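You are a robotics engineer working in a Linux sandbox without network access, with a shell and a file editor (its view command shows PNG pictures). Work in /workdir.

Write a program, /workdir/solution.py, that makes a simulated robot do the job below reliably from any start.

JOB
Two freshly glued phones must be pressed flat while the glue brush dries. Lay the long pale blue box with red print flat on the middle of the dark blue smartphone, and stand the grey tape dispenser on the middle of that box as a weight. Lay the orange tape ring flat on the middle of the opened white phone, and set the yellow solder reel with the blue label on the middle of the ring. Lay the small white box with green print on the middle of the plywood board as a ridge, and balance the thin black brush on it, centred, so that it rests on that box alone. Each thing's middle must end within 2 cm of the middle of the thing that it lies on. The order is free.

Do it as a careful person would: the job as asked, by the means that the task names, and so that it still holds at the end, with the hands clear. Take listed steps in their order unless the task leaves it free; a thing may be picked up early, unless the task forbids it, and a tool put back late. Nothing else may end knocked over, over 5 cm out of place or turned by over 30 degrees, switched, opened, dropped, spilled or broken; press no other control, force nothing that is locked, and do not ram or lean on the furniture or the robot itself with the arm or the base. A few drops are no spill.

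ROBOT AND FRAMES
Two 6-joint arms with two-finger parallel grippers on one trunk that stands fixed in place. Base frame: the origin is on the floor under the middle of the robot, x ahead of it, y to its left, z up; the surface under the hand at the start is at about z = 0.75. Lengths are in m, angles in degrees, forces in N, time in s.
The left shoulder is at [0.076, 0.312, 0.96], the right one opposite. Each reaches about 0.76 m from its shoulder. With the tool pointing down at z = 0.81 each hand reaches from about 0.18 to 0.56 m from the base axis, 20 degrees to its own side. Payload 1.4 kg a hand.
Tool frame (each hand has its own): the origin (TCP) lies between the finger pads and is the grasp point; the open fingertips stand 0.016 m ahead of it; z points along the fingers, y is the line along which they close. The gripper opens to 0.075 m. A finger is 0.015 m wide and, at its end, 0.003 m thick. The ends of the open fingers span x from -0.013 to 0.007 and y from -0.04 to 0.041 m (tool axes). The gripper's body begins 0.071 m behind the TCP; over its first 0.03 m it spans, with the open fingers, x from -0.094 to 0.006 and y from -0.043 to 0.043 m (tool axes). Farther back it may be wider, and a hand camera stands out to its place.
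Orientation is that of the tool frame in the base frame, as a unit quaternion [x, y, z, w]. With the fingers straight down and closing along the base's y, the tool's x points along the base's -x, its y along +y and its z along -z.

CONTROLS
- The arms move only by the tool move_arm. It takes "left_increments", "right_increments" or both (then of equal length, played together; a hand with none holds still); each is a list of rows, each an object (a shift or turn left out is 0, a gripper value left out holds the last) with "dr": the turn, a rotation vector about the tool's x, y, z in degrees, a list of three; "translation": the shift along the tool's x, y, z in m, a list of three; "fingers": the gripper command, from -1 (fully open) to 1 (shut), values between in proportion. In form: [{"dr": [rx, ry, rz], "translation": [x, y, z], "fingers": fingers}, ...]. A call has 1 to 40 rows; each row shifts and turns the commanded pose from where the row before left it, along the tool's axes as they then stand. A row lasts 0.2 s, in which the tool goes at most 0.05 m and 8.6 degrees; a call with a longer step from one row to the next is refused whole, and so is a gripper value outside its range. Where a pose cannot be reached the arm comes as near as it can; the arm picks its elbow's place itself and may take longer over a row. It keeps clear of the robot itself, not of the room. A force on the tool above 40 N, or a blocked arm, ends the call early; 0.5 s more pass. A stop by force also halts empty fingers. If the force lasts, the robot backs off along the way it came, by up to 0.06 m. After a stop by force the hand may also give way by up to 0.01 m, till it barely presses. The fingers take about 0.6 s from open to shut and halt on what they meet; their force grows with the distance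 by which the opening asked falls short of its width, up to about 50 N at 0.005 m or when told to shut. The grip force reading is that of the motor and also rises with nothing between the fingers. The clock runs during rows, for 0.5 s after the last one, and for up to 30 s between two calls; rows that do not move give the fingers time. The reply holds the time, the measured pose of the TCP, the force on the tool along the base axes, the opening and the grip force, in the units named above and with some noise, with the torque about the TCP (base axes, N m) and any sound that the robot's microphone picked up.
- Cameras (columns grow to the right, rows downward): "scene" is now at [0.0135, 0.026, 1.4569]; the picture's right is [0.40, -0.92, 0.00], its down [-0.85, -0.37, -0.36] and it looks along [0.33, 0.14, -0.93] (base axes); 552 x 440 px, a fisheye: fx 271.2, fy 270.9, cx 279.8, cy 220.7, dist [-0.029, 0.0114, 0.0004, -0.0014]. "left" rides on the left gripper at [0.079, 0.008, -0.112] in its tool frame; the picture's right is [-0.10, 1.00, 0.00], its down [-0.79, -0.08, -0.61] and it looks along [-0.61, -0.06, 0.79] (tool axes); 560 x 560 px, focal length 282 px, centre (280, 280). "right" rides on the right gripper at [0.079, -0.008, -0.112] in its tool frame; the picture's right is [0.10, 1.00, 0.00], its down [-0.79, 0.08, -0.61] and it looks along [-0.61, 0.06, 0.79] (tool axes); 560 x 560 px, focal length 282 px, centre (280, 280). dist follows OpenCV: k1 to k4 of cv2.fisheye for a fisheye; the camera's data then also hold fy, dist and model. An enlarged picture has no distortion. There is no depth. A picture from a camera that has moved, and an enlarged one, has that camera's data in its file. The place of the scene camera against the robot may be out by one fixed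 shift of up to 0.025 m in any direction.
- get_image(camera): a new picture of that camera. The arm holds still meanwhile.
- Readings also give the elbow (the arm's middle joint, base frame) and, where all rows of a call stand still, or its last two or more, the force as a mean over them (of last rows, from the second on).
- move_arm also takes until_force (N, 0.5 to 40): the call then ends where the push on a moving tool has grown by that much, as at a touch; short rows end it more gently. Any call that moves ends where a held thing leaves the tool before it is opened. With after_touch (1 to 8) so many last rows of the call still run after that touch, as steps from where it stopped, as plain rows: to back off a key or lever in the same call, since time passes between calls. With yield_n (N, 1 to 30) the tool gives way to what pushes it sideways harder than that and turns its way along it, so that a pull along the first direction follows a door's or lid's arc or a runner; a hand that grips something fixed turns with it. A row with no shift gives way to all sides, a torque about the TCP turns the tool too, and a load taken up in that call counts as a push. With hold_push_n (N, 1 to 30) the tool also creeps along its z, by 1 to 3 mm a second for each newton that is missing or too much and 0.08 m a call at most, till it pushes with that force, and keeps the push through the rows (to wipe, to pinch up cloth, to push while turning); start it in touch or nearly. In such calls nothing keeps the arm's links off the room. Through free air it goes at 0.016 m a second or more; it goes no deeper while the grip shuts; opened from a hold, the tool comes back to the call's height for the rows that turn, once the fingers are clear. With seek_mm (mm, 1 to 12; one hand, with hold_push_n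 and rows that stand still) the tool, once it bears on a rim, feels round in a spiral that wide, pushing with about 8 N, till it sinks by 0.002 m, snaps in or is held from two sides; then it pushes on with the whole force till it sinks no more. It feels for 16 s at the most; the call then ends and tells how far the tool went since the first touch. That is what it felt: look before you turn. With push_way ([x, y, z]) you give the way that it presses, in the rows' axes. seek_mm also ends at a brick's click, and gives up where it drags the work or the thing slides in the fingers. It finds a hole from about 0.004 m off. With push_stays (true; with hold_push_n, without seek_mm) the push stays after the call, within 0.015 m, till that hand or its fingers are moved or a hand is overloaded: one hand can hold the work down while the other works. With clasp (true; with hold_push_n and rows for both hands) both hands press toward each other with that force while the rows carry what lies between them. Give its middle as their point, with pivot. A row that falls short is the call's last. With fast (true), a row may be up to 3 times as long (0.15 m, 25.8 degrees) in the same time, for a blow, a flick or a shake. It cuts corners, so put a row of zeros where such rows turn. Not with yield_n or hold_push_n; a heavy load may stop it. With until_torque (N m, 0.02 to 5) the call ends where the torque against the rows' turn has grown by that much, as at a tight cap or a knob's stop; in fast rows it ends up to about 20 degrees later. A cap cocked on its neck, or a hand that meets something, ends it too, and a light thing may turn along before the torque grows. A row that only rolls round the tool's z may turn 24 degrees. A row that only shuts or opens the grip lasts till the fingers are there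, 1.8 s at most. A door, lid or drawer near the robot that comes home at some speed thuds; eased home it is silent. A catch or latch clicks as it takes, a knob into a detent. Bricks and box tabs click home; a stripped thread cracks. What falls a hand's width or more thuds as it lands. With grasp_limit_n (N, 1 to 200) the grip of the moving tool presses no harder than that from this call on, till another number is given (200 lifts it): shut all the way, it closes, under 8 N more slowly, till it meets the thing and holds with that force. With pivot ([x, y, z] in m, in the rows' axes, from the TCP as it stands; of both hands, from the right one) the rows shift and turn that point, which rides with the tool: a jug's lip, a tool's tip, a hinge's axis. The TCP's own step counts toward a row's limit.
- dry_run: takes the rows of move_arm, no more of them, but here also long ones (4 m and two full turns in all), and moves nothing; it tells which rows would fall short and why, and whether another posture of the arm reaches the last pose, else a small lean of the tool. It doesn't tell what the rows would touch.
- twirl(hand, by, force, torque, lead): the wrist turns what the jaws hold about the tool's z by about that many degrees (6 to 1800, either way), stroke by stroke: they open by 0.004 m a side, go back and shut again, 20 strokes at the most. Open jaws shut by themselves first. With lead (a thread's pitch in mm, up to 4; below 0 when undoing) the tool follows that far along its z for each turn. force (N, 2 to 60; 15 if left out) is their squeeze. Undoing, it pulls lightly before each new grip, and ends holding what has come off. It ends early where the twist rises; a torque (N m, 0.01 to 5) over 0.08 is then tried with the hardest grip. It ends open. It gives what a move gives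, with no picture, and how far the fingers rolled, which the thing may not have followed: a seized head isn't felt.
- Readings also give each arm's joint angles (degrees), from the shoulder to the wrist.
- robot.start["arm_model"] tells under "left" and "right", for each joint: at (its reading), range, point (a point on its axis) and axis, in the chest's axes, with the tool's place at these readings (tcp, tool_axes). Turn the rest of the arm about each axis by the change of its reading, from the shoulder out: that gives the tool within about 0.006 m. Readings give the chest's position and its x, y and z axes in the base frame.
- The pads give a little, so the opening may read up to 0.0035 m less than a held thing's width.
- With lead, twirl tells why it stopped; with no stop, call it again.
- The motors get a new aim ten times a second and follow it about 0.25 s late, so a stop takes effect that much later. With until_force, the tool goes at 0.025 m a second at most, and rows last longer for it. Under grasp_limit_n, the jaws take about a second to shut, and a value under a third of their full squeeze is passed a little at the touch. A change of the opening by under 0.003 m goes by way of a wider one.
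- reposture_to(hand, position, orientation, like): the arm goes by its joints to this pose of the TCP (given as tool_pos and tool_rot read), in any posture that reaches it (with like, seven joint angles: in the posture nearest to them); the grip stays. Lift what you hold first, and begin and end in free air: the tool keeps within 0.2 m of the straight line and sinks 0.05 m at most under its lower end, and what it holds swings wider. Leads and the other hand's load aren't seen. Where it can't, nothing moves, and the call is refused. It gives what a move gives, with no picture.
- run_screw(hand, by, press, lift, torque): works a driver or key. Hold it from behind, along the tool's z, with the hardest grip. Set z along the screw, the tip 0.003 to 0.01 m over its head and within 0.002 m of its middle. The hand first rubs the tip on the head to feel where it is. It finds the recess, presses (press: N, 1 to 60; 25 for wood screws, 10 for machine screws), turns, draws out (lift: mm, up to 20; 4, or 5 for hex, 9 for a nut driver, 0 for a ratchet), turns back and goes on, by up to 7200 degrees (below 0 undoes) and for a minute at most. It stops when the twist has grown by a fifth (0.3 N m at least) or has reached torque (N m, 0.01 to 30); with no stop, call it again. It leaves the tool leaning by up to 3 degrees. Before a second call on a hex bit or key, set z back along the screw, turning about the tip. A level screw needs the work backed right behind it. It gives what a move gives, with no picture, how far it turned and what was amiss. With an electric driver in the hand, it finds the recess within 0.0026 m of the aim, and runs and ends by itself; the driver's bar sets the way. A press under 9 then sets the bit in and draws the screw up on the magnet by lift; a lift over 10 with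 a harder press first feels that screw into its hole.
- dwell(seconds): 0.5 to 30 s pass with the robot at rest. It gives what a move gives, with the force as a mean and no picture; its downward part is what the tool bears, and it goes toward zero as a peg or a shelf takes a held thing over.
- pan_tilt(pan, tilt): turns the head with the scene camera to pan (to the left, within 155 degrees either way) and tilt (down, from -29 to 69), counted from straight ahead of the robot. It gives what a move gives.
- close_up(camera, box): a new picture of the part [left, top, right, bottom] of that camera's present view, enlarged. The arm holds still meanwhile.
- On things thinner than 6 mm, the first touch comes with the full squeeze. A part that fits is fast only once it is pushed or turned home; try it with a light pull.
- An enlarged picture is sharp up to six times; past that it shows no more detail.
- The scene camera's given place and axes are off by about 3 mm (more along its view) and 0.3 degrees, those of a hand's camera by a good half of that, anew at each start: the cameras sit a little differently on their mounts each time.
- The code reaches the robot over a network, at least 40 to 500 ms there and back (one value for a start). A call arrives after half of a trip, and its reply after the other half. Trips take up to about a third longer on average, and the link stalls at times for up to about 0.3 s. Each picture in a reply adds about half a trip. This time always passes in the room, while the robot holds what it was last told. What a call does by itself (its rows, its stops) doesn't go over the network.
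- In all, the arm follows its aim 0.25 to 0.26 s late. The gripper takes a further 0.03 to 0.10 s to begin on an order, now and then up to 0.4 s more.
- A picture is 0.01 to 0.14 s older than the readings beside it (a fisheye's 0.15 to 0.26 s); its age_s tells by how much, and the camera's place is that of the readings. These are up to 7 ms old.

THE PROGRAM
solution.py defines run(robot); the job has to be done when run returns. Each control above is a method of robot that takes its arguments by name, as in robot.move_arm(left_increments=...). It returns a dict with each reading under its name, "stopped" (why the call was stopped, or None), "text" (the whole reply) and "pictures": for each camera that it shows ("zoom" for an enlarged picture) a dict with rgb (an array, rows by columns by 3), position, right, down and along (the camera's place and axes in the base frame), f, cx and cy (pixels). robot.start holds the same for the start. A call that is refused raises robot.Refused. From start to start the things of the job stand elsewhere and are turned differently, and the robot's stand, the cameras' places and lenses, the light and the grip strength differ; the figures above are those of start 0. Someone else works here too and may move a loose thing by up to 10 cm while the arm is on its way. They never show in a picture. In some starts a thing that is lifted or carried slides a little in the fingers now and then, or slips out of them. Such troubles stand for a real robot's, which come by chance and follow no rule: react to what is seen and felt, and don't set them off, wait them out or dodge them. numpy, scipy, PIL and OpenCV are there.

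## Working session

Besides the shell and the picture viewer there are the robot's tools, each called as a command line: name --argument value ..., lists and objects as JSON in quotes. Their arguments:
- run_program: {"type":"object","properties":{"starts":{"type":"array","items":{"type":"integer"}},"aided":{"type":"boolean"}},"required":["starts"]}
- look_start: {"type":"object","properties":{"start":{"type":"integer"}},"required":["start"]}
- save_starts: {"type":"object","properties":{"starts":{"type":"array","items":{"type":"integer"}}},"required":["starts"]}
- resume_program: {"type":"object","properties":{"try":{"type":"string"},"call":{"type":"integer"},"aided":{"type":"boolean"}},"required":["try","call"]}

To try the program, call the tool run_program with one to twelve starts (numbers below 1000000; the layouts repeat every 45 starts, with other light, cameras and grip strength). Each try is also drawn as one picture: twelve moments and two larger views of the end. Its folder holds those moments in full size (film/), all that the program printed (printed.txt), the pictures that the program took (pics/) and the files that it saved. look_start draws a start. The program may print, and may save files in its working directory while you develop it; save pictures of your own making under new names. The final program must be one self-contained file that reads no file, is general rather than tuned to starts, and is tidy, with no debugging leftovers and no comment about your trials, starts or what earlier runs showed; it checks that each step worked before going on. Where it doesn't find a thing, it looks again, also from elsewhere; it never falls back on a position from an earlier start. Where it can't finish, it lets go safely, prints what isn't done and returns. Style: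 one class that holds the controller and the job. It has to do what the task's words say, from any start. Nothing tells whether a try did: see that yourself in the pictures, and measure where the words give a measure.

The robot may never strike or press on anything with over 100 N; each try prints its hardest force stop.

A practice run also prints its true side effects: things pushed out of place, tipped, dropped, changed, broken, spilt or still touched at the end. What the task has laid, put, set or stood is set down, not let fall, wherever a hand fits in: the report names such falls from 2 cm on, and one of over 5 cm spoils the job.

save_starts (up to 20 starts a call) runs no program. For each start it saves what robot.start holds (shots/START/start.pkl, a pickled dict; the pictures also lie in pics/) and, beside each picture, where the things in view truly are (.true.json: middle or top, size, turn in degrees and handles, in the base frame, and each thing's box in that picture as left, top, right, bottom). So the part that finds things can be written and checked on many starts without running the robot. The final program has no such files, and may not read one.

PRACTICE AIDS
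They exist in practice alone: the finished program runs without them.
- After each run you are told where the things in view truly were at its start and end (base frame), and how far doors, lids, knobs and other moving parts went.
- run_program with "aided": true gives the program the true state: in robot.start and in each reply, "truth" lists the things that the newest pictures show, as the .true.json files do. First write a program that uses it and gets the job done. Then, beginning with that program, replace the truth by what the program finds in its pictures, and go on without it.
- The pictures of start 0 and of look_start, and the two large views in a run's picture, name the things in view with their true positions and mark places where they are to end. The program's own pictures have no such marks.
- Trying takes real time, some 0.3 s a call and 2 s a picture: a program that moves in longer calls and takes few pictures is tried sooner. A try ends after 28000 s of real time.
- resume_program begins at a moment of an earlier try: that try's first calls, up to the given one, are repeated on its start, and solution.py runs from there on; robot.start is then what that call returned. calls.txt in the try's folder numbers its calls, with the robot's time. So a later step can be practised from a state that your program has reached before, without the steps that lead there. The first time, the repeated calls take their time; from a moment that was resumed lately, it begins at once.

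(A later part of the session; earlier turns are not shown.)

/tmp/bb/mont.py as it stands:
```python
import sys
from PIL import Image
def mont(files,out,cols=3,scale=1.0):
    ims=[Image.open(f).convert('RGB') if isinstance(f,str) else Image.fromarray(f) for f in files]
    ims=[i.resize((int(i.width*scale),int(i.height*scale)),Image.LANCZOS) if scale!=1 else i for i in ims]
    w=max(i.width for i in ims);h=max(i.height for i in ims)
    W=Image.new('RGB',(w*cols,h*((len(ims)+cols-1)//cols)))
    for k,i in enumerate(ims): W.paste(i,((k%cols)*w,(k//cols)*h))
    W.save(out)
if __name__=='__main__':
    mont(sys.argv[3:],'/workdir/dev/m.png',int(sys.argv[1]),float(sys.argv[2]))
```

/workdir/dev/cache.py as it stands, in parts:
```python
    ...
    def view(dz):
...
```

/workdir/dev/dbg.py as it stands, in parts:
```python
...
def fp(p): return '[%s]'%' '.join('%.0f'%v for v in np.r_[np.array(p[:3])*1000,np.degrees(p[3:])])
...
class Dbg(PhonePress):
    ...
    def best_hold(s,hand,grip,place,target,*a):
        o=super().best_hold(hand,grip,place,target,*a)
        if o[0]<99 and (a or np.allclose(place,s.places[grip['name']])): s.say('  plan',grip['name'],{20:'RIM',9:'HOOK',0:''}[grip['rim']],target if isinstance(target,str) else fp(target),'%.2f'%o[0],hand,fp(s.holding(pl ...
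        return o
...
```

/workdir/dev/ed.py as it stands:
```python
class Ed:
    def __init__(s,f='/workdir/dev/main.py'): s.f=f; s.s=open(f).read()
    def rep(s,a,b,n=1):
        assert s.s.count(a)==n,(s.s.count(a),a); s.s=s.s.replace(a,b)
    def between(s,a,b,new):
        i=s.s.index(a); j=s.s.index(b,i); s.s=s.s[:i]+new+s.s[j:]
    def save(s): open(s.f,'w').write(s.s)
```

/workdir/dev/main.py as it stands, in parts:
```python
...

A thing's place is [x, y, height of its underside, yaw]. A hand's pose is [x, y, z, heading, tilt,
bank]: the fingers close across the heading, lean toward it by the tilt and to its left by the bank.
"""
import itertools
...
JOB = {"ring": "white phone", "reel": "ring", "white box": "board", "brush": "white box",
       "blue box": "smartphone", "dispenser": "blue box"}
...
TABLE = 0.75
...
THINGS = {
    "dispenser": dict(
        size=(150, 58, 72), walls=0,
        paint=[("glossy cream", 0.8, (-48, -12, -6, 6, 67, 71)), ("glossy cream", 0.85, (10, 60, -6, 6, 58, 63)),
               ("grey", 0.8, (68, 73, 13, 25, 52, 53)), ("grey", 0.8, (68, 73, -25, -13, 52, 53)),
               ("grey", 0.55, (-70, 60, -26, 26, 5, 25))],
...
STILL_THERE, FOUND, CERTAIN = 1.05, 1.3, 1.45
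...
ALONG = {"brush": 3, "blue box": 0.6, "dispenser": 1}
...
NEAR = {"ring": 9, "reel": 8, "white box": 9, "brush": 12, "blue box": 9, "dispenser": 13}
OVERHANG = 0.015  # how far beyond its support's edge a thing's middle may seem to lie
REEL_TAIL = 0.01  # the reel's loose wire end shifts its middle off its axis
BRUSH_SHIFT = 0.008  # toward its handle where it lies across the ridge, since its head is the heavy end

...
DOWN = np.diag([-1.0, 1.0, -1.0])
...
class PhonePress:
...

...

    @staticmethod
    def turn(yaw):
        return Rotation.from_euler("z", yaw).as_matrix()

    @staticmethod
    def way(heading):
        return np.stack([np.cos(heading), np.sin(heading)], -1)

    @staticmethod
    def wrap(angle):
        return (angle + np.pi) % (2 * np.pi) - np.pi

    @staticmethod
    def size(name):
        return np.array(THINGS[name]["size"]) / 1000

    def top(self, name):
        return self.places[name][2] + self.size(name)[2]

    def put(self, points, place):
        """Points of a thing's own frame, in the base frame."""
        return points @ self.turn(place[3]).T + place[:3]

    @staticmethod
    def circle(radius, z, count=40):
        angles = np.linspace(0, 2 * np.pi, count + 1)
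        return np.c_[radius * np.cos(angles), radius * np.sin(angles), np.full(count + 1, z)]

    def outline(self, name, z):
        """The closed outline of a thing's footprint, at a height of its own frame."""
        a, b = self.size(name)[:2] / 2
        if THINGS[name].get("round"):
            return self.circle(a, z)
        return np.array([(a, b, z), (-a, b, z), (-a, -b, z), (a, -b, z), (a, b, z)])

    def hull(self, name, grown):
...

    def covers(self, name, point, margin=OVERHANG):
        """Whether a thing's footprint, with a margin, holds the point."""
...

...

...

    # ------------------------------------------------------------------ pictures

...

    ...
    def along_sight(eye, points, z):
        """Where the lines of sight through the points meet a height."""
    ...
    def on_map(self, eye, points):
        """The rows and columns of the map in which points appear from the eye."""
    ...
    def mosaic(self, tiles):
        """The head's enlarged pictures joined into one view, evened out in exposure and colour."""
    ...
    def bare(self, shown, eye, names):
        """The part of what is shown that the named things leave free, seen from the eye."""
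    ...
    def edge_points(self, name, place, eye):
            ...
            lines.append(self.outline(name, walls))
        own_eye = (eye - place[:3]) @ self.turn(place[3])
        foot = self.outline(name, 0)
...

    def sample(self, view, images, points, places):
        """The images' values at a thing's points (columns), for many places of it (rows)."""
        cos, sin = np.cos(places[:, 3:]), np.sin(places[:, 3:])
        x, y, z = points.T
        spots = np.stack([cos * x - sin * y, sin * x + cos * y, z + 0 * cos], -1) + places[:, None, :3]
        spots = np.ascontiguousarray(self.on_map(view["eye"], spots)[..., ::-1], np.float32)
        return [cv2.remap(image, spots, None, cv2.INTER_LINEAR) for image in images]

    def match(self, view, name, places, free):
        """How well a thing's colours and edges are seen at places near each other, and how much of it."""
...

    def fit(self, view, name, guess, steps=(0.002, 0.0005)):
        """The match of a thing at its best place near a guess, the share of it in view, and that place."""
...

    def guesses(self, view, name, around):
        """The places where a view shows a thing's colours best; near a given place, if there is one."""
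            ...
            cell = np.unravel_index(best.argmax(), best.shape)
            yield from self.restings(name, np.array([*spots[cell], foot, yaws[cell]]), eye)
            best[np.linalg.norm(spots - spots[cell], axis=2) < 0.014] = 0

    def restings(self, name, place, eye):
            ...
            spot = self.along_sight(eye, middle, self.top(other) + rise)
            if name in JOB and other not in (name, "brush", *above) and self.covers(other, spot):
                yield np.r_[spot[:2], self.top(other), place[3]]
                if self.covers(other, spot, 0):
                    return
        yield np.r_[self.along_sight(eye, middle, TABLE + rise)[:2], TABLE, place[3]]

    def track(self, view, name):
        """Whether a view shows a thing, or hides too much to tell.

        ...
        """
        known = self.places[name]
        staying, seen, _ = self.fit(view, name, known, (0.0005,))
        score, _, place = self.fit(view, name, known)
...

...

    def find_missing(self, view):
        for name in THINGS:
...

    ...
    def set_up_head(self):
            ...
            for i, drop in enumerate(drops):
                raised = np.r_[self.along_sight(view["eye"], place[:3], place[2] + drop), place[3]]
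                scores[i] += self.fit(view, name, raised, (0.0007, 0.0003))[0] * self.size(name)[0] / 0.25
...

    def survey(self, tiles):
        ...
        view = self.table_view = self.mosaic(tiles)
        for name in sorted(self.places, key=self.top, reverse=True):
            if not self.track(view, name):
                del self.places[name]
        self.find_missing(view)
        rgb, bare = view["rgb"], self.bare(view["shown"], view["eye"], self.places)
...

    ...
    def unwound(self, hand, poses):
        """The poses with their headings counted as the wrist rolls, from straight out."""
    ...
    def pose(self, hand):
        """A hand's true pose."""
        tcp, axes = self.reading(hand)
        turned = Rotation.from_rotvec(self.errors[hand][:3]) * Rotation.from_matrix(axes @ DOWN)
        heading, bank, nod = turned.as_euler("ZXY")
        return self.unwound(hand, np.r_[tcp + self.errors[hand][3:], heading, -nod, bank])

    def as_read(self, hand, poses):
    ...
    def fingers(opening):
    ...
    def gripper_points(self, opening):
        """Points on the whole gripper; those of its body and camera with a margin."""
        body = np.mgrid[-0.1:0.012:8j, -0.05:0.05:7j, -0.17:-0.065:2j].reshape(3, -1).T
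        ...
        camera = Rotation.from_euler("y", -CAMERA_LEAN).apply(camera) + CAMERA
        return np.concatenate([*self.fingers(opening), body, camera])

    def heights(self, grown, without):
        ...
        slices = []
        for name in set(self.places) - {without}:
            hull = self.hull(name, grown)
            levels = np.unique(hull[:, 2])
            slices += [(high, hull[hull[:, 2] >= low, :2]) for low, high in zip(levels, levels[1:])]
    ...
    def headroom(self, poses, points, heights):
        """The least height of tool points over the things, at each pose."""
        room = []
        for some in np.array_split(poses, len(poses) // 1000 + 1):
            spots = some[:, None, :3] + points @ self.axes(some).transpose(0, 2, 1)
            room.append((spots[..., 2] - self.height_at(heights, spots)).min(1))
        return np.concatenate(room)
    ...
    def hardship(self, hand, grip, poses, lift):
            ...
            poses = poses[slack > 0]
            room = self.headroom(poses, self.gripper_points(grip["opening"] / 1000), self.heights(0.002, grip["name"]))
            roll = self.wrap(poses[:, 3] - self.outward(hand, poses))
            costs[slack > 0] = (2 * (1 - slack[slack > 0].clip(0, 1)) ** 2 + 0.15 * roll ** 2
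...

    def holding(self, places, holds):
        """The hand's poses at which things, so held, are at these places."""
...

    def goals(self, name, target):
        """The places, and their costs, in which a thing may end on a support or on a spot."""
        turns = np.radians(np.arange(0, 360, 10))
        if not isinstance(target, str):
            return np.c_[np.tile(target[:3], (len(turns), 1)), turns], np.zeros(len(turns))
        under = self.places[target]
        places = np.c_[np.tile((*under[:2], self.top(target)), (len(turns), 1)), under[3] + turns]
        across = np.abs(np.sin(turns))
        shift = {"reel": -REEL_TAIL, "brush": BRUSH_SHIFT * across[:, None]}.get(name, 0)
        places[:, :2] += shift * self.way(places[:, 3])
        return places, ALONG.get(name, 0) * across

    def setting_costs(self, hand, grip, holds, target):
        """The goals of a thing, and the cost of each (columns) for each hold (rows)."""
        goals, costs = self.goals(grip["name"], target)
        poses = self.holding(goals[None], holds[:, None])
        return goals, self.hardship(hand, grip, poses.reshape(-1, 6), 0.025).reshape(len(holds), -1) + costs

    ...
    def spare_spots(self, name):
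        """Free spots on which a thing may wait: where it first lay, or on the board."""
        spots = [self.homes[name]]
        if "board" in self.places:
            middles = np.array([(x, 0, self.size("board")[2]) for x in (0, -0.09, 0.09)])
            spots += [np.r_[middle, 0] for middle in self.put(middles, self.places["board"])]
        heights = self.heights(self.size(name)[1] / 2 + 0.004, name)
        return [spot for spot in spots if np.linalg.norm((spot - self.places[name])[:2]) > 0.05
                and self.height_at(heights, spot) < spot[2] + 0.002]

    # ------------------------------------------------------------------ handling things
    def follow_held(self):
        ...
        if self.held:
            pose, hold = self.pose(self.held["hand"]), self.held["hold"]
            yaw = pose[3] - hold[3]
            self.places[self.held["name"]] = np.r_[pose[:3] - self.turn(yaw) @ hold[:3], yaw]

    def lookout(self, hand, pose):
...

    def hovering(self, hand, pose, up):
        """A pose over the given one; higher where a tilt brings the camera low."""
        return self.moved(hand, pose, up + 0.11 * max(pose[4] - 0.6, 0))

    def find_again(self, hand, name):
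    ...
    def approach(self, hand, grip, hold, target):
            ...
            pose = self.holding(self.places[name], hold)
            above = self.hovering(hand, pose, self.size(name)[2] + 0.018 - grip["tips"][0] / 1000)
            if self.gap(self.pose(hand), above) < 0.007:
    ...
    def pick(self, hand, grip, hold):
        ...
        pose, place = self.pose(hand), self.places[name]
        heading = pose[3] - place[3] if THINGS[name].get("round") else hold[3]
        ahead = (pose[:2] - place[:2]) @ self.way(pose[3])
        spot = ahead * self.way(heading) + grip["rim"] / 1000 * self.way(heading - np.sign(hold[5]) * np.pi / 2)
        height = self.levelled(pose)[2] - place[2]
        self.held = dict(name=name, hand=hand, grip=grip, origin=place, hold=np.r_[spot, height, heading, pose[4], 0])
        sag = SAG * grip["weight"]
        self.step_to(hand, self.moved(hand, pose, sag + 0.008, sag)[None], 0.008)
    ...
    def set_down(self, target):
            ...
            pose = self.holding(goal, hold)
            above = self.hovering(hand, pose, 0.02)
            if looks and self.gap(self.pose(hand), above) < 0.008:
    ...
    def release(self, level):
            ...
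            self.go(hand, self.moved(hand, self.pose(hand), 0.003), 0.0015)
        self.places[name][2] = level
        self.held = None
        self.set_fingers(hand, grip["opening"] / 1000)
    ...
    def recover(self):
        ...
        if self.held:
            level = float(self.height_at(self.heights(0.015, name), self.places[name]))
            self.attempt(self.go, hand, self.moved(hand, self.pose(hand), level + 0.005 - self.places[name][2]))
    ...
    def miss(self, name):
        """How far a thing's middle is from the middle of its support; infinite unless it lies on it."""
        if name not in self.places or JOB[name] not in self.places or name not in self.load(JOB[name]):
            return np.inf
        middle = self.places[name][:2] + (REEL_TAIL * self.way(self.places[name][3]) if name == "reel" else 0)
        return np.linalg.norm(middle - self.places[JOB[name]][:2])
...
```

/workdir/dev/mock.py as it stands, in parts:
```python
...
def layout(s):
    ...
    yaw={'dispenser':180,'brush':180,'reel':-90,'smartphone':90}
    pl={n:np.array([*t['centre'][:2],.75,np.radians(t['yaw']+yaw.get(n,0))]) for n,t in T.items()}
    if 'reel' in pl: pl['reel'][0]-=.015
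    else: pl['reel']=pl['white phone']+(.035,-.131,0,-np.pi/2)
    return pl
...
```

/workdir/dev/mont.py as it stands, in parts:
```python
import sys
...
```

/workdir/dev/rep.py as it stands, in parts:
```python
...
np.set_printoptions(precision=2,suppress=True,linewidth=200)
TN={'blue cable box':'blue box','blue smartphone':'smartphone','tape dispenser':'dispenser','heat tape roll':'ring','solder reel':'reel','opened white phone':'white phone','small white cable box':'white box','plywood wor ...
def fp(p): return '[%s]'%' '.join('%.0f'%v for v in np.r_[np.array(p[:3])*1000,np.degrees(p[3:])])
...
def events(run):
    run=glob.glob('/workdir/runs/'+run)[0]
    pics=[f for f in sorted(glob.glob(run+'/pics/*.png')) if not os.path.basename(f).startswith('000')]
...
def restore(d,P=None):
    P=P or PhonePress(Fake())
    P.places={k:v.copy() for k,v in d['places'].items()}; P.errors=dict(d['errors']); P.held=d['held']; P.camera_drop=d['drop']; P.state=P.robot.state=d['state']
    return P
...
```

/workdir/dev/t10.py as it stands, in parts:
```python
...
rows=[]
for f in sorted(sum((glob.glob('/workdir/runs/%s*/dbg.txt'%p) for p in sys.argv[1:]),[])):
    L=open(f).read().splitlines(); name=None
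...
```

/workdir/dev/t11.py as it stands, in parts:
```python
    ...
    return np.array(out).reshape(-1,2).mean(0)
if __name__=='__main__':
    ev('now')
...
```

```bash
cd /workdir/dev; cat > e30.py <<'E'
from ed import Ed
e=Ed()
e.rep('''A thing's place is [x, y, height of its underside, yaw]. A hand's pose is [x, y, z, heading, tilt,
bank]: the fingers close across the heading, lean toward it by the tilt and to its left by the bank.
''','''A hand's pose is [x, y, z, heading, tilt, bank]: the fingers close across the heading, and point toward
it by the tilt and to its left by the bank. A thing's place is the like, for the middle of its underside.
''')
e.rep('''OVERHANG = 0.015  # how far beyond its support's edge a thing's middle may seem to lie
''','''OVERHANG = 0.015  # how far beyond its support's edge a thing's middle may seem to lie
LEAN_COST = 0.1  # how much better a thing must match leaning than flat
''')
e.between('''    @staticmethod
    def turn(yaw):''','''    @staticmethod
    def way(heading):''','''    @staticmethod
    def turn(yaw):
        return Rotation.from_euler("z", yaw).as_matrix()

    @staticmethod
    def attitude(poses):
        """The axes of a place or a pose, or of many."""
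        angles = poses[..., [3, 5, 4]].reshape(-1, 3) * (1, 1, -1)
        return Rotation.from_euler("ZXY", angles).as_matrix().reshape(*poses.shape[:-1], 3, 3)

    @staticmethod
    def as_pose(spots, attitudes):
        (_, xy, _), (_, yy, _), (zx, zy, zz) = np.moveaxis(attitudes, (-2, -1), (0, 1))
        return np.concatenate([spots, np.stack([np.arctan2(-xy, yy), np.arctan2(zx, zz), np.arcsin(zy)], -1)], -1)

    def compose(self, outer, inner):
        """Poses that are given in the frames of others, in the base frame."""
        axes = self.attitude(outer)
        return self.as_pose(outer[..., :3] + (axes @ inner[..., :3, None])[..., 0], axes @ self.attitude(inner))

    def inverse(self, pose):
        return self.as_pose(-pose[:3] @ self.attitude(pose), self.attitude(pose).T)

    def put(self, points, places):
        """Points of a thing's own frame in the base frame, for one place of it or for many."""
        return points @ self.attitude(places).swapaxes(-1, -2) + places[..., None, :3]

''')
e.rep('''    def put(self, points, place):
        """Points of a thing's own frame, in the base frame."""
        return points @ self.turn(place[3]).T + place[:3]

''','''    def leans(self, name):
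        return self.places[name][4:].any()

''')
e.between('''    def covers(self, name, point''','''    # ------------------------------------------------------------------ pictures''','''    def underside(self, name):
        """Points on a thing's underside, along 16 rays from its middle."""
        ends = self.circle(1, 0, 16)[:-1]
        if not THINGS[name].get("round"):
            ends /= np.abs(ends).max(1, keepdims=True)
        return (ends[:, None] * np.linspace(0, 0.5, 10)[:, None] * self.size(name)).reshape(-1, 3)

    def footprint(self, name):
        return self.put(self.outline(name, 0), self.places[name])

    def apart(self, name, points):
        """How far points lie, as a whole, from a thing's footprint; below 0 where they overlap it."""
        ways = self.circle(1, 0, 180).T
        return ((np.atleast_2d(points) @ ways).min(0) - (self.footprint(name) @ ways).max(0)).max()

    def load(self, name):
        """The things that lie over this one or lean on it, highest first."""
        over = [other for other, place in self.places.items()
                if place[2] > self.places[name][2] + 0.002 and self.apart(name, self.footprint(other)) < 0.001]
        return sorted(over, key=self.top, reverse=True)

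    def carrier(self, place):
        """The thing on which something in this place lies, or None."""
        return next((name for name in self.places
                     if abs(self.top(name) - place[2]) < 0.002 and self.apart(name, place[:3]) < OVERHANG), None)

''')
e.between('''        cos, sin = np.cos(places[:, 3:]), np.sin(places[:, 3:])
        x, y, z = points.T''','''        return [cv2.remap(''','''        spots = np.ascontiguousarray(self.on_map(view["eye"], self.put(points, places))[..., ::-1], np.float32)
''')
e.rep("own_eye = (eye - place[:3]) @ self.turn(place[3])","own_eye = (eye - place[:3]) @ self.attitude(place)")
e.between('''    def fit(self, view, name, guess''','''    def guesses(''','''    def unhidden(self, view, name, place):
        """The part of a view in which no higher thing hides this one."""
        level = place[2] + max(0.002, self.size(name)[2] - 0.006)
        return self.bare(view["shown"], view["eye"], [n for n in self.places if n != name and self.top(n) > level])

    def fit(self, view, name, guess, steps=(0.002, 0.0005)):
        """The match of a thing at its best place near a guess, the share of it in view, and that place."""
        free = self.unhidden(view, name, guess)
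        grid = np.mgrid[-4:5, -4:5, 0:1, -3:4, 0:1, 0:1].reshape(6, -1).T
        lever = 0.01 if THINGS[name].get("round") else 0.4 * self.size(name)[0]
        for step in steps:
            places = guess + grid * (step, step, 0, step / lever, 0, 0)
            scores, seen = self.match(view, name, places, free)
            best = np.argmax(scores - step * np.linalg.norm(grid, axis=1))
            guess = places[best]
        doubts = sum(np.linalg.norm((guess - place)[:2]) < 0.03 for place in self.doubted[name])
        return scores[best] - 0.1 * doubts * (view is self.table_view) - LEAN_COST * guess[4:].any(), seen[best], guess

    def ground(self, name):
        """The least and the greatest heights of what a thing could rest on, given the errors of the map."""
        heights = self.heights(0, [name, *(self.load(name) if name in self.places else [])])
        return cv2.erode(heights, np.ones((7, 7))), cv2.dilate(heights, np.ones((7, 7)))

    def unrest(self, name, places, ground):
        """What it takes from a match that a thing in these places would sink in, float or topple."""
        spots = self.put(self.underside(name), places).reshape(*places.shape[:-1], 2, 8, -1, 3)
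        sunk = (self.height_at(ground[0], spots) - spots[..., 2]).max((-3, -2, -1))
        loose = (spots[..., 2] - self.height_at(ground[1], spots)).min(-1).max(-2).min(-1)
        return 0.1 * np.log1p(np.maximum(sunk, loose).clip(0) / 0.002) * (name in JOB)

    def fit_leaning(self, view, name, guess, ground):
        """Like fit, with height and lean free; by samples that close in on the best ones."""
        free, random = self.unhidden(view, name, guess), np.random.default_rng(0)
        upward = np.r_[0, 0, self.size(name)[2], 0, 0, 0]
        top = self.compose(guess, upward)
        mean, spread = top, np.diag(np.square([0.005, 0.005, 0.008, 0.12, 0.2, 0.2]))
        for _ in range(12):
            samples = random.multivariate_normal(mean, spread, 400)
            tops = samples.copy()
            tops[:, 2] = top[2]
            tops[:, :3] = self.along_sight(view["eye"], tops[:, :3], samples[:, 2:3])
            places = self.compose(tops, -upward)
            best = np.argsort(self.unrest(name, places, ground) - self.match(view, name, places, free)[0])[:25]
            mean, spread = samples[best].mean(0), 0.25 * spread + 0.75 * np.cov(samples[best].T)
        return self.fit(view, name, places[best[0]], (0.0005,))

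''')
e.rep("np.array([*spots[cell], foot, yaws[cell]])","np.r_[spots[cell], foot, yaws[cell], 0, 0]")
e.rep('''            if name in JOB and other not in (name, "brush", *above) and self.covers(other, spot):
                yield np.r_[spot[:2], self.top(other), place[3]]
                if self.covers(other, spot, 0):
                    return
        yield np.r_[self.along_sight(eye, middle, TABLE + rise)[:2], TABLE, place[3]]
''','''            if name in JOB and other not in (name, "brush", *above) and self.apart(other, spot) < OVERHANG:
                yield np.r_[spot[:2], self.top(other), place[3], 0, 0]
                if self.apart(other, spot) < 0:
                    return
        yield np.r_[self.along_sight(eye, middle, TABLE + rise)[:2], TABLE, place[3], 0, 0]
''')
e.between('''        known = self.places[name]
        staying''','''    def find_missing(''','''        known, ground = self.places[name], self.ground(name)
        staying, seen, _ = self.fit(view, name, known, (0.0005,))
        score, _, place = self.fit(view, name, known)
        unrest = self.unrest(name, np.array([known, place]), ground)
        staying, score, hidden = staying - unrest[0], score - unrest[1], seen < 0.35
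        if hidden:
            staying = score = STILL_THERE
        upset = not hidden and (self.leans(name) or unrest.max() > 0.1 or score > staying + 0.25)
        if (upset or score < CERTAIN) and not (hidden and view is self.table_view):
            far_score, far_place = self.search(view, name, known)
            if far_score > max(CERTAIN if hidden else FOUND, score + 0.05 * (not upset)):
                score, place = far_score, far_place
        if score > STILL_THERE and (upset or score > staying + 0.25 or view is self.table_view and seen > 0.85):
            self.places[name] = place
        return score >= STILL_THERE

    def search(self, view, name, around=None):
        """The best match for a thing in a view, and its place; less so where it is part hidden or on a stranger."""
        strangers = set(self.places) - {name, JOB.get(name), "board", *(self.load(name) if name in self.places else [])}
        ground = self.ground(name)

        def worth(found):
            score, seen, place = found
            astray = place[2] > TABLE + 0.001 and self.carrier(place) in strangers
            return score * (seen > 0.35) - 0.5 * max(0.9 - seen, 0) - 0.15 * astray - self.unrest(name, place, ground)

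        found = sorted((self.fit(view, name, guess) for guess in self.guesses(view, name, around)), key=worth)
        if name in JOB and name in self.homes:
            guesses = [place for _, _, place in found[-4:]] + ([] if around is None else [around])
            found += [self.fit_leaning(view, name, guess, ground) for guess in guesses]
        best = max(found, key=worth)
        return worth(best), best[2]

''')
e.rep("raised = np.r_[self.along_sight(view[\"eye\"], place[:3], place[2] + drop), place[3]]","raised = np.r_[self.along_sight(view[\"eye\"], place[:3], place[2] + drop), place[3:]]")
e.rep('''        for name in sorted(self.places, key=self.top, reverse=True):
            if not self.track(view, name):
                del self.places[name]
''','''        for _ in range(3):  # a thing that has moved may be what hides or bears another
            before = dict(self.places)
            lost = [name for name in sorted(self.places, key=self.top, reverse=True) if not self.track(view, name)]
            if all(np.abs(self.places[name] - before[name])[:3].max() < 0.005 for name in before):
                break
        for name in lost:
            del self.places[name]
''')
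e.rep('''    @staticmethod
    def axes(poses):
        """The tool's axes at a pose, or at many."""
        return Rotation.from_euler("ZXY", poses[..., [3, 5, 4]] * (1, 1, -1)).as_matrix() @ DOWN
''','''    def axes(self, poses):
        """The tool's axes at a pose, or at many."""
        return self.attitude(poses) @ DOWN
''')
e.rep('''        turned = Rotation.from_rotvec(self.errors[hand][:3]) * Rotation.from_matrix(axes @ DOWN)
        heading, bank, nod = turned.as_euler("ZXY")
        return self.unwound(hand, np.r_[tcp + self.errors[hand][3:], heading, -nod, bank])
''','''        twist = Rotation.from_rotvec(self.errors[hand][:3]).as_matrix()
        return self.unwound(hand, self.as_pose(tcp + self.errors[hand][3:], twist @ axes @ DOWN))
''')
e.rep('''        for name in set(self.places) - {without}:
            hull = self.hull(name, grown)
            levels''','''        for name in set(self.places) - set(without):
            hull = self.hull(name, grown).round(3)
            levels''')
e.rep('''        """The least height of tool points over the things, at each pose."""
        room = []
        for some in np.array_split(poses, len(poses) // 1000 + 1):
            spots = some[:, None, :3] + points @ self.axes(some).transpose(0, 2, 1)
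''','''        """The least height over the things of points that go with a pose, at each pose."""
        room = []
        for some in np.array_split(poses, len(poses) // 1000 + 1):
            spots = self.put(points, some)
''')
e.rep('''        """Points on the whole gripper; those of its body and camera with a margin."""''','''        """Points on the whole gripper, in the frame of its pose; those of its body and camera with a margin."""''')
e.rep("return np.concatenate([*self.fingers(opening), body, camera])","return np.concatenate([*self.fingers(opening), body, camera]) @ DOWN")
e.rep('''            a, b = self.size(name)[:2] / 2
            underside = self.put(np.mgrid[-a:a:7j, -b:b:3j, 0:0:1j].reshape(3, -1).T, self.places[name])
            points = np.r_[points, (underside - start[:3]) @ self.axes(start)]
        heights = self.heights(0.012, name)
''','''            points = np.r_[points, self.put(self.underside(name), self.inverse(self.held["hold"]))]
        heights = self.heights(0.012, [name])
''')
e.rep('''            room = self.headroom(poses, self.gripper_points(grip["opening"] / 1000), self.heights(0.002, grip["name"]))
''','''            heights = self.heights(0.002, [grip["name"]])
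            room = self.headroom(poses, self.gripper_points(grip["opening"] / 1000), heights)
''')
e.between('''    def holding(self, places, holds):''','''    def setting_costs(''','''    def goals(self, name, target):
        """The places, and their costs, in which a thing may end on a support or on a spot."""
        turns = np.radians(np.arange(0, 360, 10))
        places, costs = np.zeros((len(turns), 6)), np.zeros(len(turns))
        if isinstance(target, str):
            places[:, :2], places[:, 2] = self.places[target][:2], self.top(target)
            places[:, 3] = self.places[target][3] + turns
            across = np.abs(np.sin(turns))
            shift = {"reel": -REEL_TAIL, "brush": BRUSH_SHIFT * across[:, None]}.get(name, 0)
            places[:, :2] += shift * self.way(places[:, 3])
            costs += ALONG.get(name, 0) * across
        else:
            places[:, :3], places[:, 3] = target[:3], turns
        costs[self.headroom(places, self.underside(name), self.heights(0.004, [name])) < -0.003] = np.inf
        return places, costs

''')
e.s=e.s.replace("self.holding(","self.compose(")
e.rep('''            spots += [np.r_[middle, 0] for middle in self.put(middles, self.places["board"])]
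        heights = self.heights(self.size(name)[1] / 2 + 0.004, name)
        return [spot for spot in spots if np.linalg.norm((spot - self.places[name])[:2]) > 0.05
                and self.height_at(heights, spot) < spot[2] + 0.002]
''','''            spots += list(self.put(middles, self.places["board"]))
        return [spot for spot in spots if np.linalg.norm(spot[:2] - self.places[name][:2]) > 0.05]
''')
e.rep('''        """Free spots on which a thing may wait: where it first lay, or on the board."""
        spots = [self.homes[name]]
''','''        """Spots on which a thing may wait: where it first lay, or on the board."""
        spots = [self.homes[name][:3]]
''')
e.rep('''            pose, hold = self.pose(self.held["hand"]), self.held["hold"]
            yaw = pose[3] - hold[3]
            self.places[self.held["name"]] = np.r_[pose[:3] - self.turn(yaw) @ hold[:3], yaw]
''','''            self.places[self.held["name"]] = self.compose(self.pose(self.held["hand"]), self.inverse(self.held["hold"]))
''')
e.rep('''    def hovering(self, hand, pose, up):
        """A pose over the given one; higher where a tilt brings the camera low."""
        return self.moved(hand, pose, up + 0.11 * max(pose[4] - 0.6, 0))
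''','''    def hovering(self, place, hold, up):
        """A pose over that of a hold; higher where a tilt brings the camera low."""
        return self.compose(place, hold + (0, 0, up + 0.11 * max(hold[4] - 0.6, 0), 0, 0, 0))
''')
e.rep("above = self.hovering(hand, pose, self.size","above = self.hovering(self.places[name], hold, self.size")
e.rep("above = self.hovering(hand, pose, 0.02)","above = self.hovering(goal, hold, 0.02)")
e.rep('''        heading = pose[3] - place[3] if THINGS[name].get("round") else hold[3]
        ahead = (pose[:2] - place[:2]) @ self.way(pose[3])
''','''        own = self.compose(self.inverse(place), pose)
        heading = own[3] if THINGS[name].get("round") else hold[3]
        ahead = own[:2] @ self.way(own[3])
''')
e.rep('''        height = self.levelled(pose)[2] - place[2]
        self.held = dict(name=name, hand=hand, grip=grip, origin=place, hold=np.r_[spot, height, heading, pose[4], 0])
''','''        hold = np.r_[spot, self.levelled(own)[2], heading, own[4], 0]
        self.held = dict(name=name, hand=hand, grip=grip, origin=place, hold=hold)
''')
e.rep("        self.places[name][2] = level\n","        self.places[name][[2, 4, 5]] = level, 0, 0\n")
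e.rep("self.heights(0.015, name)","self.heights(0.015, [name])")
e.rep('''        if name not in self.places or JOB[name] not in self.places or name not in self.load(JOB[name]):
            return np.inf
''','''        if name not in self.places or self.leans(name) or self.carrier(self.places[name]) != JOB[name]:
            return np.inf
''')
e.save()
E
python3 e30.py && python3 - <<'E'
import re
s=open('/workdir/dev/mock.py').read()
s=s.replace("np.radians(t['yaw']+yaw.get(n,0))])","np.radians(t['yaw']+yaw.get(n,0)),0,0])").replace("(.035,-.131,0,-np.pi/2)","(.035,-.131,0,-np.pi/2,0,0)")
open('/workdir/dev/mock.py','w').write(s)
s=open('/workdir/dev/rep.py').read()
s=s.replace("P.places={k:v.copy() for k,v in d['places'].items()};","P.places={k:np.r_[v,0,0][:6] for k,v in d['places'].items()}; P.homes=dict(P.places);")
open('/workdir/dev/rep.py','w').write(s)
s=open('/workdir/dev/dbg.py').read()
s=s.replace("s.holding(","s.compose(")
open('/workdir/dev/dbg.py','w').write(s)
E
grep -n "covers\|heights(" main.py; awk 'length>120' main.py; time python3 mock.py "[0,7,40,41]"
```

```text
430:        heights = self.heights(0, [name, *(self.load(name) if name in self.places else [])])
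811:    def heights(self, grown, without):
843:        heights = self.heights(0.012, [name])
876:            heights = self.heights(0.002, [grip["name"]])
917:        costs[self.headroom(places, self.underside(name), self.heights(0.004, [name])) < -0.003] = np.inf
1101:            level = float(self.height_at(self.heights(0.015, [name]), self.places[name]))
0 whx r15 0.3|brh r15 0.1|blx l25 0.6|dir l35 0.5 w0.5 Trouble: index 3 is out of bounds for axis 0 with size 3. Trouble: index 3 is out of bounds for axis 0 with size 3. Trouble: index 3 is out of bounds for axis 0 with size 3. Trouble: index 3 is out of bounds for axis 0 with size 3. Trouble: index 3 is out of bounds for axis 0 with size 3. Trouble: i
7 rig l45 0.5|rel r25 0.0|whx r15 0.3|brh r15 0.1|blx l25 0.5|dir l35 0.5 w0.3 
40 rig r45 RIM9 1.3|rel r35 0.2|whx r15 0.4|brh r15 0.1|blx l35 0.8|dir l40 0.4 w0.5 
41 rig r45 RIM23 2.2|rel r40 0.3|whx r25 0.4|brh r25 0.2|blx l30 0.8|dir l35 0.5 w0.2 
real	0m23.323s
user	0m22.559s
sys	0m0.618s
```

```bash
cd /workdir/dev; python3 - <<'E'
from ed import Ed
e=Ed()
e.rep("spots = [self.homes[name][:3]]","spots = [self.homes[name]]")
e.rep('''spots += list(self.put(middles, self.places["board"]))''','''spots += [np.r_[middle, 0, 0, 0] for middle in self.put(middles, self.places["board"])]''')
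e.save()
E
cat > t22.py <<'E'
# awkward landings: replay the survey after each drop, against the truth
from rep import *
def cases(pats):
    for pat in pats:
      for run in sorted(glob.glob('/workdir/runs/'+pat)):
        ns=[(int(l.split()[0]),l.split('LIES ')[1].split(' [')[0]) for l in open(run+'/dbg.txt') if ' LIES ' in l]
        for n,name in ns: yield os.path.basename(run),n,name
def truth_err(P,T,name,off):
    t=T[name]; pl=P.places[name]
    c=P.put(np.array([[REEL_TAIL*1.3*(name=='reel'),0,P.size(name)[2]/2]]),pl)[0]
    e=(c-t['centre'])*1000-np.r_[off,0]
    lean=np.degrees(np.arccos(P.attitude(pl)[2,2]))
    return e,lean,t['tilt']
if __name__=='__main__':
  part=int(sys.argv[1]); names=sys.argv[3:]
  for run,n,name in [c for c in cases(sys.argv[2].split(',')) if not names or c[2] in names][part::2]:
    ev=events(run); d=[x for x in ev if x['n']==n and x['tag']=='survey'][0]
    P=restore(d); t0=time.time(); P.survey([loadpic(f) for f in d['files']]); T=d['truth']
    off=np.median([(P.places[k][:2]-T[k]['centre'][:2])*1000 for k in ('board','smartphone','white phone','white box','blue box') if k in P.places and k in T],0)
    out=[]
    for k in [name]+([JOB[name]] if JOB[name] in JOB else []):
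        if k in P.places and k in T:
            e,l,tl=truth_err(P,T,k,off); out.append('%s err %s lean %.0f/%d %s'%(k,e.round(),l,tl,'BAD' if np.abs(e).max()>5 or abs(l-tl)>6 else ''))
    print(run[4:],n,' | '.join(out),'missing',[k for k in THINGS if k not in P.places],'leaning',[k for k in P.places if P.leans(k)],'%.0fs'%(time.time()-t0),flush=True)
E
export OMP_NUM_THREADS=1 OPENBLAS_NUM_THREADS=1; (python3 t22.py 0 '028*' reel dispenser ring > /tmp/o0 2>&1 & python3 t22.py 1 '028*' reel dispenser ring > /tmp/o1 2>&1; wait); sort /tmp/o0 /tmp/o1
```

```text
  lean=np.degrees(np.arccos(P.attitude(pl)[2,2]))
/workdir/dev/t22.py:12: RuntimeWarning: invalid value encountered in arccos
start18 105 reel err [-2. -1.  1.] lean 15/16  | ring err [-0. -0.  1.] lean 0/0  missing [] leaning ['reel'] 7s
start18 131 reel err [-0.  1.  0.] lean 0/1  | ring err [ 0. -0.  1.] lean 0/1  missing [] leaning [] 22s
start18 39 ring err [-0. -0.  0.] lean 0/1  missing [] leaning [] 4s
start18 473 dispenser err [ 1.  1. -0.] lean 17/18  | blue box err [-1. -0.  0.] lean 1/0  missing [] leaning ['dispenser', 'blue box'] 29s
start29 127 reel err [-0. -2.  0.] lean 0/1  | ring err [ 1. -1.  1.] lean 0/0  missing [] leaning [] 6s
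start29 155 reel err [-1. -1.  1.] lean 15/15  | ring err [ 2. -4.  1.] lean 0/0  missing [] leaning ['reel'] 6s
start29 41 ring err [-0. -0.  2.] lean 14/14  missing [] leaning ['ring'] 3s
start29 668 dispenser err [ 2.  2. -1.] lean 14/14  | blue box err [0. 1. 0.] lean 0/0  missing ['brush'] leaning ['dispenser'] 23s
start29 71 ring err [ 1. -1.  0.] lean 0/2  missing [] leaning [] 4s
start32 130 reel err [-3. -3. -1.] lean 8/10  | ring err [-0. -1.  1.] lean 0/0  missing [] leaning ['reel'] 6s
start32 180 reel err [-3. -1.  0.] lean nan/1  | ring err [-1. -0.  1.] lean nan/2  missing [] leaning [] 9s
start32 46 ring err [ 1. -1. -1.] lean 7/8  missing [] leaning ['ring'] 6s
start32 583 dispenser err [ 3. -2.  0.] lean 0/0  | blue box err [-1.  0.  0.] lean 0/0  missing ['ring'] leaning ['reel'] 19s
start32 612 dispenser err [ 2. -1.  0.] lean 0/0  | blue box err [-1. -1.  0.] lean 0/0  missing ['ring'] leaning ['reel'] 24s
start32 73 ring err [ 1. -1.  0.] lean 9/10  missing [] leaning ['ring'] 6s
start40 139 reel err [-5. -2.  1.] lean 17/17  | ring err [-2. -1.  1.] lean 0/0  missing [] leaning ['reel'] 8s
start40 266 reel err [-0. -2.  2.] lean 16/14  | ring err [-2. -1.  1.] lean 0/0  missing [] leaning ['reel'] 9s
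start40 45 ring err [-2. -1.  0.] lean 0/1  missing [] leaning [] 4s
start40 641 dispenser err [ 1. -0.  0.] lean 0/0  | blue box err [2. 2. 0.] lean 0/0  missing [] leaning ['dispenser', 'reel', 'brush'] 25s
start40 74 ring err [-2. -1.  0.] lean 0/1  missing [] leaning [] 1s
start6 142 reel err [-1. -1. -1.] lean 11/11  | ring err [ 1. -1.  1.] lean 0/0  missing [] leaning ['reel'] 6s
start6 169 reel err [-0.  2.  0.] lean 11/11  | ring err [0. 0. 1.] lean 0/1  missing [] leaning ['reel'] 8s
start6 44 ring err [ 1. -0.  0.] lean 0/1  missing [] leaning [] 4s
start6 626 dispenser err [ 13.   7. -19.] lean 0/16 BAD | blue box err [ 1. -0.  0.] lean 0/0  missing [] leaning ['brush'] 27s
start6 705 dispenser err [ 1. -1. -0.] lean 15/15  | blue box err [0. 0. 0.] lean 0/0  missing [] leaning ['dispenser', 'brush'] 33s
start6 71 ring err [ 1. -1.  0.] lean 0/1  missing [] leaning [] 4s
start7 130 reel err [-3.  1.  0.] lean 16/17  | ring err [-1. -0.  1.] lean 0/0  missing [] leaning ['reel'] 6s
start7 158 reel err [-3. -1.  0.] lean 0/1  | ring err [-1.  1.  1.] lean 0/0  missing [] leaning [] 9s
start7 38 ring err [-1.  0.  0.] lean 0/0  missing [] leaning [] 4s
start7 553 dispenser err [-1. -1. -1.] lean 8/10  | blue box err [-1. -1. -0.] lean 7/8  missing [] leaning ['dispenser', 'blue box'] 28s
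start7 622 dispenser err [-2. -1.  0.] lean 20/21  | blue box err [-1.  0.  0.] lean 0/0  missing [] leaning ['dispenser'] 37s
start7 68 ring err [-1. -1.  0.] lean 0/0  missing [] leaning [] 1s
```

```bash
cd /workdir/dev; cat > t23.py <<'E'
from t22 import *
class D(PhonePress):
    def fit_leaning(s,view,name,guess,ground):
        t=time.time(); o=super().fit_leaning(view,name,guess,ground); print('      lean',name,fp(guess),'->',fp(o[2]),'%.2f seen %.2f unrest %.2f'%(*o[:2],s.unrest(name,o[2],ground)),'%.1fs'%(time.time()-t)); return o
    def search(s,view,name,around=None):
        t=time.time(); o=super().search(view,name,around); print('   search',name,'%.2f'%o[0],fp(o[1]),'%.1fs'%(time.time()-t)); return o
    def track(s,view,name):
        k=s.places[name]; st,seen,_=s.fit(view,name,k,(0.0005,)); sc,_,p=s.fit(view,name,k)
        o=super().track(view,name)
        if sc<1.45 or np.abs(s.places[name]-k)[:3].max()>.003 or s.leans(name): print('track',name,o,'stay %.2f best %.2f seen %.2f'%(st,sc,seen),fp(k),'->',fp(s.places[name]))
        return o
run,n=sys.argv[1],int(sys.argv[2])
d=[x for x in events(run) if x['n']==n and x['tag']=='survey'][0]
P=restore(d,D(Fake())); tiles=[loadpic(f) for f in d['files']]; P.survey(tiles); v=P.mosaic(tiles)
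print({k:(t['centre'],t['yaw'],t['tilt']) for k,t in d['truth'].items() if k in sys.argv[3:]})
mont([crop(P,v,k,P.places[k]) for k in sys.argv[3:] if k in P.places],'/tmp/a.png')
E
export OMP_NUM_THREADS=1 OPENBLAS_NUM_THREADS=1; python3 t23.py 028_start40 641 dispenser reel brush; cp /tmp/a.png /tmp/b.png; python3 t23.py 028_start6 626 dispenser "blue box" brush; python3 -c "
from mont import mont; mont(['/tmp/b.png','/tmp/a.png'],'/tmp/c.png',1,0.8)"
```

```text
      lean dispenser [608 80 783 136 0 0] -> [609 80 783 136 -0 -0] 1.04 seen 1.00 unrest 0.00 0.4s
      lean dispenser [612 100 783 158 0 0] -> [611 99 783 157 2 2] 1.10 seen 1.00 unrest 0.01 0.4s
      lean dispenser [611 100 783 157 0 0] -> [611 98 783 158 2 2] 1.10 seen 1.00 unrest 0.01 0.4s
      lean dispenser [608 91 783 318 0 0] -> [613 87 783 -45 0 -0] 1.36 seen 1.00 unrest 0.00 0.4s
      lean dispenser [636 77 783 -47 0 0] -> [613 88 784 -44 -2 1] 1.36 seen 1.00 unrest 0.06 0.4s
   search dispenser 1.36 [613 87 783 -45 0 -0] 4.7s
track dispenser True stay 0.38 best 0.55 seen 1.00 [636 77 783 -47 0 0] -> [613 87 783 -45 0 -0]
      lean brush [571 -66 750 89 0 0] -> [570 -66 757 93 2 -30] 1.04 seen 0.73 unrest 0.00 0.3s
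      lean brush [498 -59 789 51 0 0] -> [503 -54 790 51 -0 -27] 1.50 seen 1.00 unrest 0.04 0.3s
      lean brush [498 -60 789 51 0 0] -> [503 -54 790 51 -0 -27] 1.50 seen 1.00 unrest 0.04 0.3s
      lean brush [502 -54 789 51 0 0] -> [503 -54 790 51 -0 -26] 1.50 seen 1.00 unrest 0.04 0.3s
      lean brush [499 -56 789 49 0 0] -> [503 -54 790 51 -0 -26] 1.50 seen 1.00 unrest 0.04 0.3s
   search brush 1.46 [503 -54 790 51 -0 -26] 4.4s
track brush True stay 1.33 best 1.33 seen 1.00 [499 -56 789 49 0 0] -> [503 -54 790 51 -0 -26]
      lean reel [601 -193 757 3 0 0] -> [598 -190 762 9 8 8] 0.55 seen 1.00 unrest 0.00 0.3s
      lean reel [606 -140 769 11 0 0] -> [620 -153 769 8 1 -0] 1.07 seen 1.00 unrest 0.01 0.3s
      lean reel [601 -147 769 314 0 0] -> [602 -145 769 -45 0 4] 0.82 seen 1.00 unrest 0.02 0.3s
      lean reel [620 -154 769 117 0 0] -> [621 -153 770 117 -1 -3] 1.47 seen 1.00 unrest 0.03 0.3s
      lean reel [620 -153 769 100 0 0] -> [621 -153 770 113 -1 -3] 1.46 seen 1.00 unrest 0.03 0.3s
   search reel 1.44 [621 -153 770 117 -1 -3] 2.2s
track reel True stay 1.39 best 1.39 seen 1.00 [620 -153 769 100 0 0] -> [621 -153 770 117 -1 -3]
      lean dispenser [609 80 783 136 0 0] -> [609 80 783 136 -0 -0] 1.04 seen 1.00 unrest 0.00 0.4s
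      lean dispenser [612 100 783 158 0 0] -> [611 99 783 157 2 2] 1.10 seen 1.00 unrest 0.01 0.4s
      lean dispenser [612 101 783 157 0 0] -> [611 99 783 157 2 2] 1.10 seen 1.00 unrest 0.01 0.4s
      lean dispenser [609 92 783 318 0 0] -> [614 87 783 -44 -0 -0] 1.36 seen 1.00 unrest 0.00 0.4s
      lean dispenser [613 87 783 -45 0 -0] -> [614 87 783 -45 -0 0] 1.36 seen 1.00 unrest 0.00 0.4s
   search dispenser 1.36 [614 87 783 -44 -0 -0] 4.5s
track dispenser True stay 1.36 best 1.36 seen 1.00 [613 87 783 -45 0 -0] -> [614 87 783 -44 -0 -0]
      lean brush [444 -70 750 89 0 0] -> [445 -70 751 90 0 -11] 0.98 seen 1.00 unrest 0.00 0.3s
      lean brush [498 -60 789 51 0 0] -> [500 -57 790 50 -0 -26] 1.49 seen 1.00 unrest 0.04 0.3s
      lean brush [503 -54 789 51 0 0] -> [503 -54 790 51 0 -25] 1.50 seen 1.00 unrest 0.04 0.3s
      lean brush [500 -56 789 51 0 0] -> [500 -57 790 51 -0 -26] 1.49 seen 1.00 unrest 0.04 0.3s
      lean brush [503 -54 790 51 -0 -26] -> [503 -54 790 51 -0 -26] 1.50 seen 1.00 unrest 0.04 0.3s
   search brush 1.46 [503 -54 790 51 -0 -26] 4.3s
track brush True stay 1.50 best 1.50 seen 1.00 [503 -54 790 51 -0 -26] -> [503 -54 790 51 -0 -26]
      lean reel [607 -141 769 11 0 0] -> [620 -153 769 26 1 -1] 1.10 seen 1.00 unrest 0.01 0.3s
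      lean reel [602 -147 769 314 0 0] -> [602 -145 769 -45 0 5] 0.82 seen 1.00 unrest 0.02 0.3s
      lean reel [623 -153 769 96 0 0] -> [621 -154 770 113 -2 -2] 1.46 seen 1.00 unrest 0.03 0.3s
      lean reel [620 -154 769 117 0 0] -> [621 -153 770 117 -1 -3] 1.47 seen 1.00 unrest 0.03 0.3s
      lean reel [621 -153 770 117 -1 -3] -> [621 -153 770 117 -1 -3] 1.47 seen 1.00 unrest 0.03 0.3s
   search reel 1.44 [621 -153 770 117 -1 -3] 2.1s
track reel True stay 1.47 best 1.47 seen 1.00 [621 -153 770 117 -1 -3] -> [621 -153 770 117 -1 -3]
{'dispenser': ([0.607, 0.086, 0.819], 135.0, 0), 'reel': ([0.609, -0.14, 0.781], -153.0, 0), 'brush': ([0.497, -0.054, 0.797], -129.0, 0)}
      lean dispenser [516 44 759 98 0 0] -> [516 44 759 98 0 0] 0.84 seen 1.00 unrest 0.00 0.4s
      lean dispenser [465 164 759 314 0 0] -> [469 161 758 -51 6 -0] 1.40 seen 1.00 unrest 0.00 0.4s
      lean dispenser [466 171 750 312 0 0] -> [469 161 758 -51 6 -0] 1.40 seen 1.00 unrest 0.00 0.4s
      lean dispenser [473 163 750 313 0 0] -> [469 160 758 -51 6 -0] 1.40 seen 1.00 unrest 0.00 0.4s
      lean dispenser [481 168 750 -60 0 0] -> [469 161 758 -51 6 -0] 1.40 seen 1.00 unrest 0.00 0.4s
   search dispenser 1.28 [473 163 750 313 0 0] 4.7s
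track dispenser True stay 0.87 best 1.32 seen 1.00 [481 168 750 -60 0 0] -> [473 163 750 -53 0 0]
      lean brush [492 -142 757 268 0 0] -> [490 -143 767 -93 -10 39] 0.92 seen 0.82 unrest 0.00 0.4s
      lean brush [388 -137 789 92 0 0] -> [390 -142 786 100 23 -10] 1.68 seen 1.00 unrest 0.02 0.4s
      lean brush [388 -117 789 272 0 0] -> [389 -115 790 -89 -14 31] 1.21 seen 1.00 unrest 0.05 0.4s
      lean brush [388 -144 789 92 0 0] -> [391 -142 786 100 23 -10] 1.67 seen 1.00 unrest 0.01 0.4s
      lean brush [388 -141 789 92 0 0] -> [391 -142 786 100 23 -10] 1.67 seen 1.00 unrest 0.01 0.4s
   search brush 1.66 [391 -142 786 100 23 -10] 4.5s
track brush True stay 1.41 best 1.41 seen 1.00 [388 -141 789 92 0 0] -> [391 -142 786 100 23 -10]
      lean blue box [526 11 759 73 0 0] -> [520 14 761 76 0 14] 0.63 seen 1.00 unrest 0.07 0.3s
      lean blue box [518 13 759 262 0 0] -> [517 12 759 -99 0 -0] 0.71 seen 1.00 unrest 0.01 0.3s
      lean blue box [497 49 759 279 0 0] -> [534 53 731 -83 -12 32] 1.51 seen 0.18 unrest 0.37 0.3s
      lean blue box [510 50 759 96 0 0] -> [521 50 744 98 2 -2] 1.86 seen 0.78 unrest 0.35 0.3s
      lean blue box [501 74 759 -270 0 0] -> [522 49 743 95 -2 -2] 1.85 seen 0.78 unrest 0.36 0.3s
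   search blue box 1.51 [510 50 759 96 0 0] 4.0s
track blue box True stay 0.46 best 1.28 seen 0.62 [501 74 759 -270 0 0] -> [510 50 759 96 0 0]
track ring True stay 0.70 best 0.88 seen 0.00 [532 -139 757 3 0 0] -> [532 -139 757 3 0 0]
      lean dispenser [516 44 759 98 0 0] -> [516 44 759 98 0 0] 0.84 seen 1.00 unrest 0.00 0.4s
      lean dispenser [465 164 759 314 0 0] -> [469 161 758 -51 6 -0] 1.40 seen 1.00 unrest 0.00 0.4s
      lean dispenser [466 171 750 312 0 0] -> [469 161 758 -51 6 -0] 1.40 seen 1.00 unrest 0.00 0.4s
      lean dispenser [473 163 750 313 0 0] -> [469 160 758 -51 6 -0] 1.40 seen 1.00 unrest 0.00 0.4s
      lean dispenser [473 163 750 -53 0 0] -> [469 160 758 -51 6 -0] 1.40 seen 1.00 unrest 0.00 0.4s
   search dispenser 1.28 [473 163 750 313 0 0] 4.7s
track dispenser True stay 1.35 best 1.43 seen 1.00 [473 163 750 -53 0 0] -> [471 166 750 -46 0 0]
      lean brush [387 -102 789 272 0 0] -> [388 -108 790 -88 -0 20] 1.12 seen 1.00 unrest 0.03 0.4s
      lean brush [387 -114 789 273 0 0] -> [389 -115 790 -89 -15 30] 1.21 seen 1.00 unrest 0.05 0.3s
      lean brush [389 -141 789 92 0 0] -> [391 -142 786 100 23 -11] 1.68 seen 1.00 unrest 0.02 0.4s
      lean brush [389 -133 789 92 0 0] -> [390 -139 786 101 23 -9] 1.65 seen 1.00 unrest 0.02 0.3s
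      lean brush [391 -142 786 100 23 -10] -> [391 -142 786 100 23 -10] 1.67 seen 1.00 unrest 0.01 0.4s
   search brush 1.66 [391 -142 786 100 23 -10] 4.2s
track brush True stay 1.67 best 1.67 seen 1.00 [391 -142 786 100 23 -10] -> [391 -142 786 100 23 -10]
      lean blue box [526 36 759 276 0 0] -> [513 37 760 -64 -1 0] 0.77 seen 0.88 unrest 0.00 0.3s
      lean blue box [518 13 759 262 0 0] -> [517 12 759 -99 0 -0] 0.71 seen 1.00 unrest 0.01 0.3s
      lean blue box [497 49 759 278 0 0] -> [495 54 787 -83 -18 38] 1.37 seen 0.77 unrest 0.02 0.3s
      lean blue box [510 50 759 96 0 0] -> [525 51 739 99 3 -2] 1.45 seen 0.31 unrest 0.36 0.3s
      lean blue box [510 50 759 96 0 0] -> [525 51 739 99 3 -2] 1.45 seen 0.31 unrest 0.36 0.3s
   search blue box 1.42 [510 50 759 96 0 0] 3.9s
track ring True stay 0.70 best 0.88 seen 0.00 [532 -139 757 3 0 0] -> [532 -139 757 3 0 0]
{'blue box': ([0.516, 0.044, 0.771], 97.0, 0), 'dispenser': ([0.464, 0.153, 0.805], 124.0, 16), 'brush': ([0.398, -0.151, 0.792], -77.0, 22)}
```

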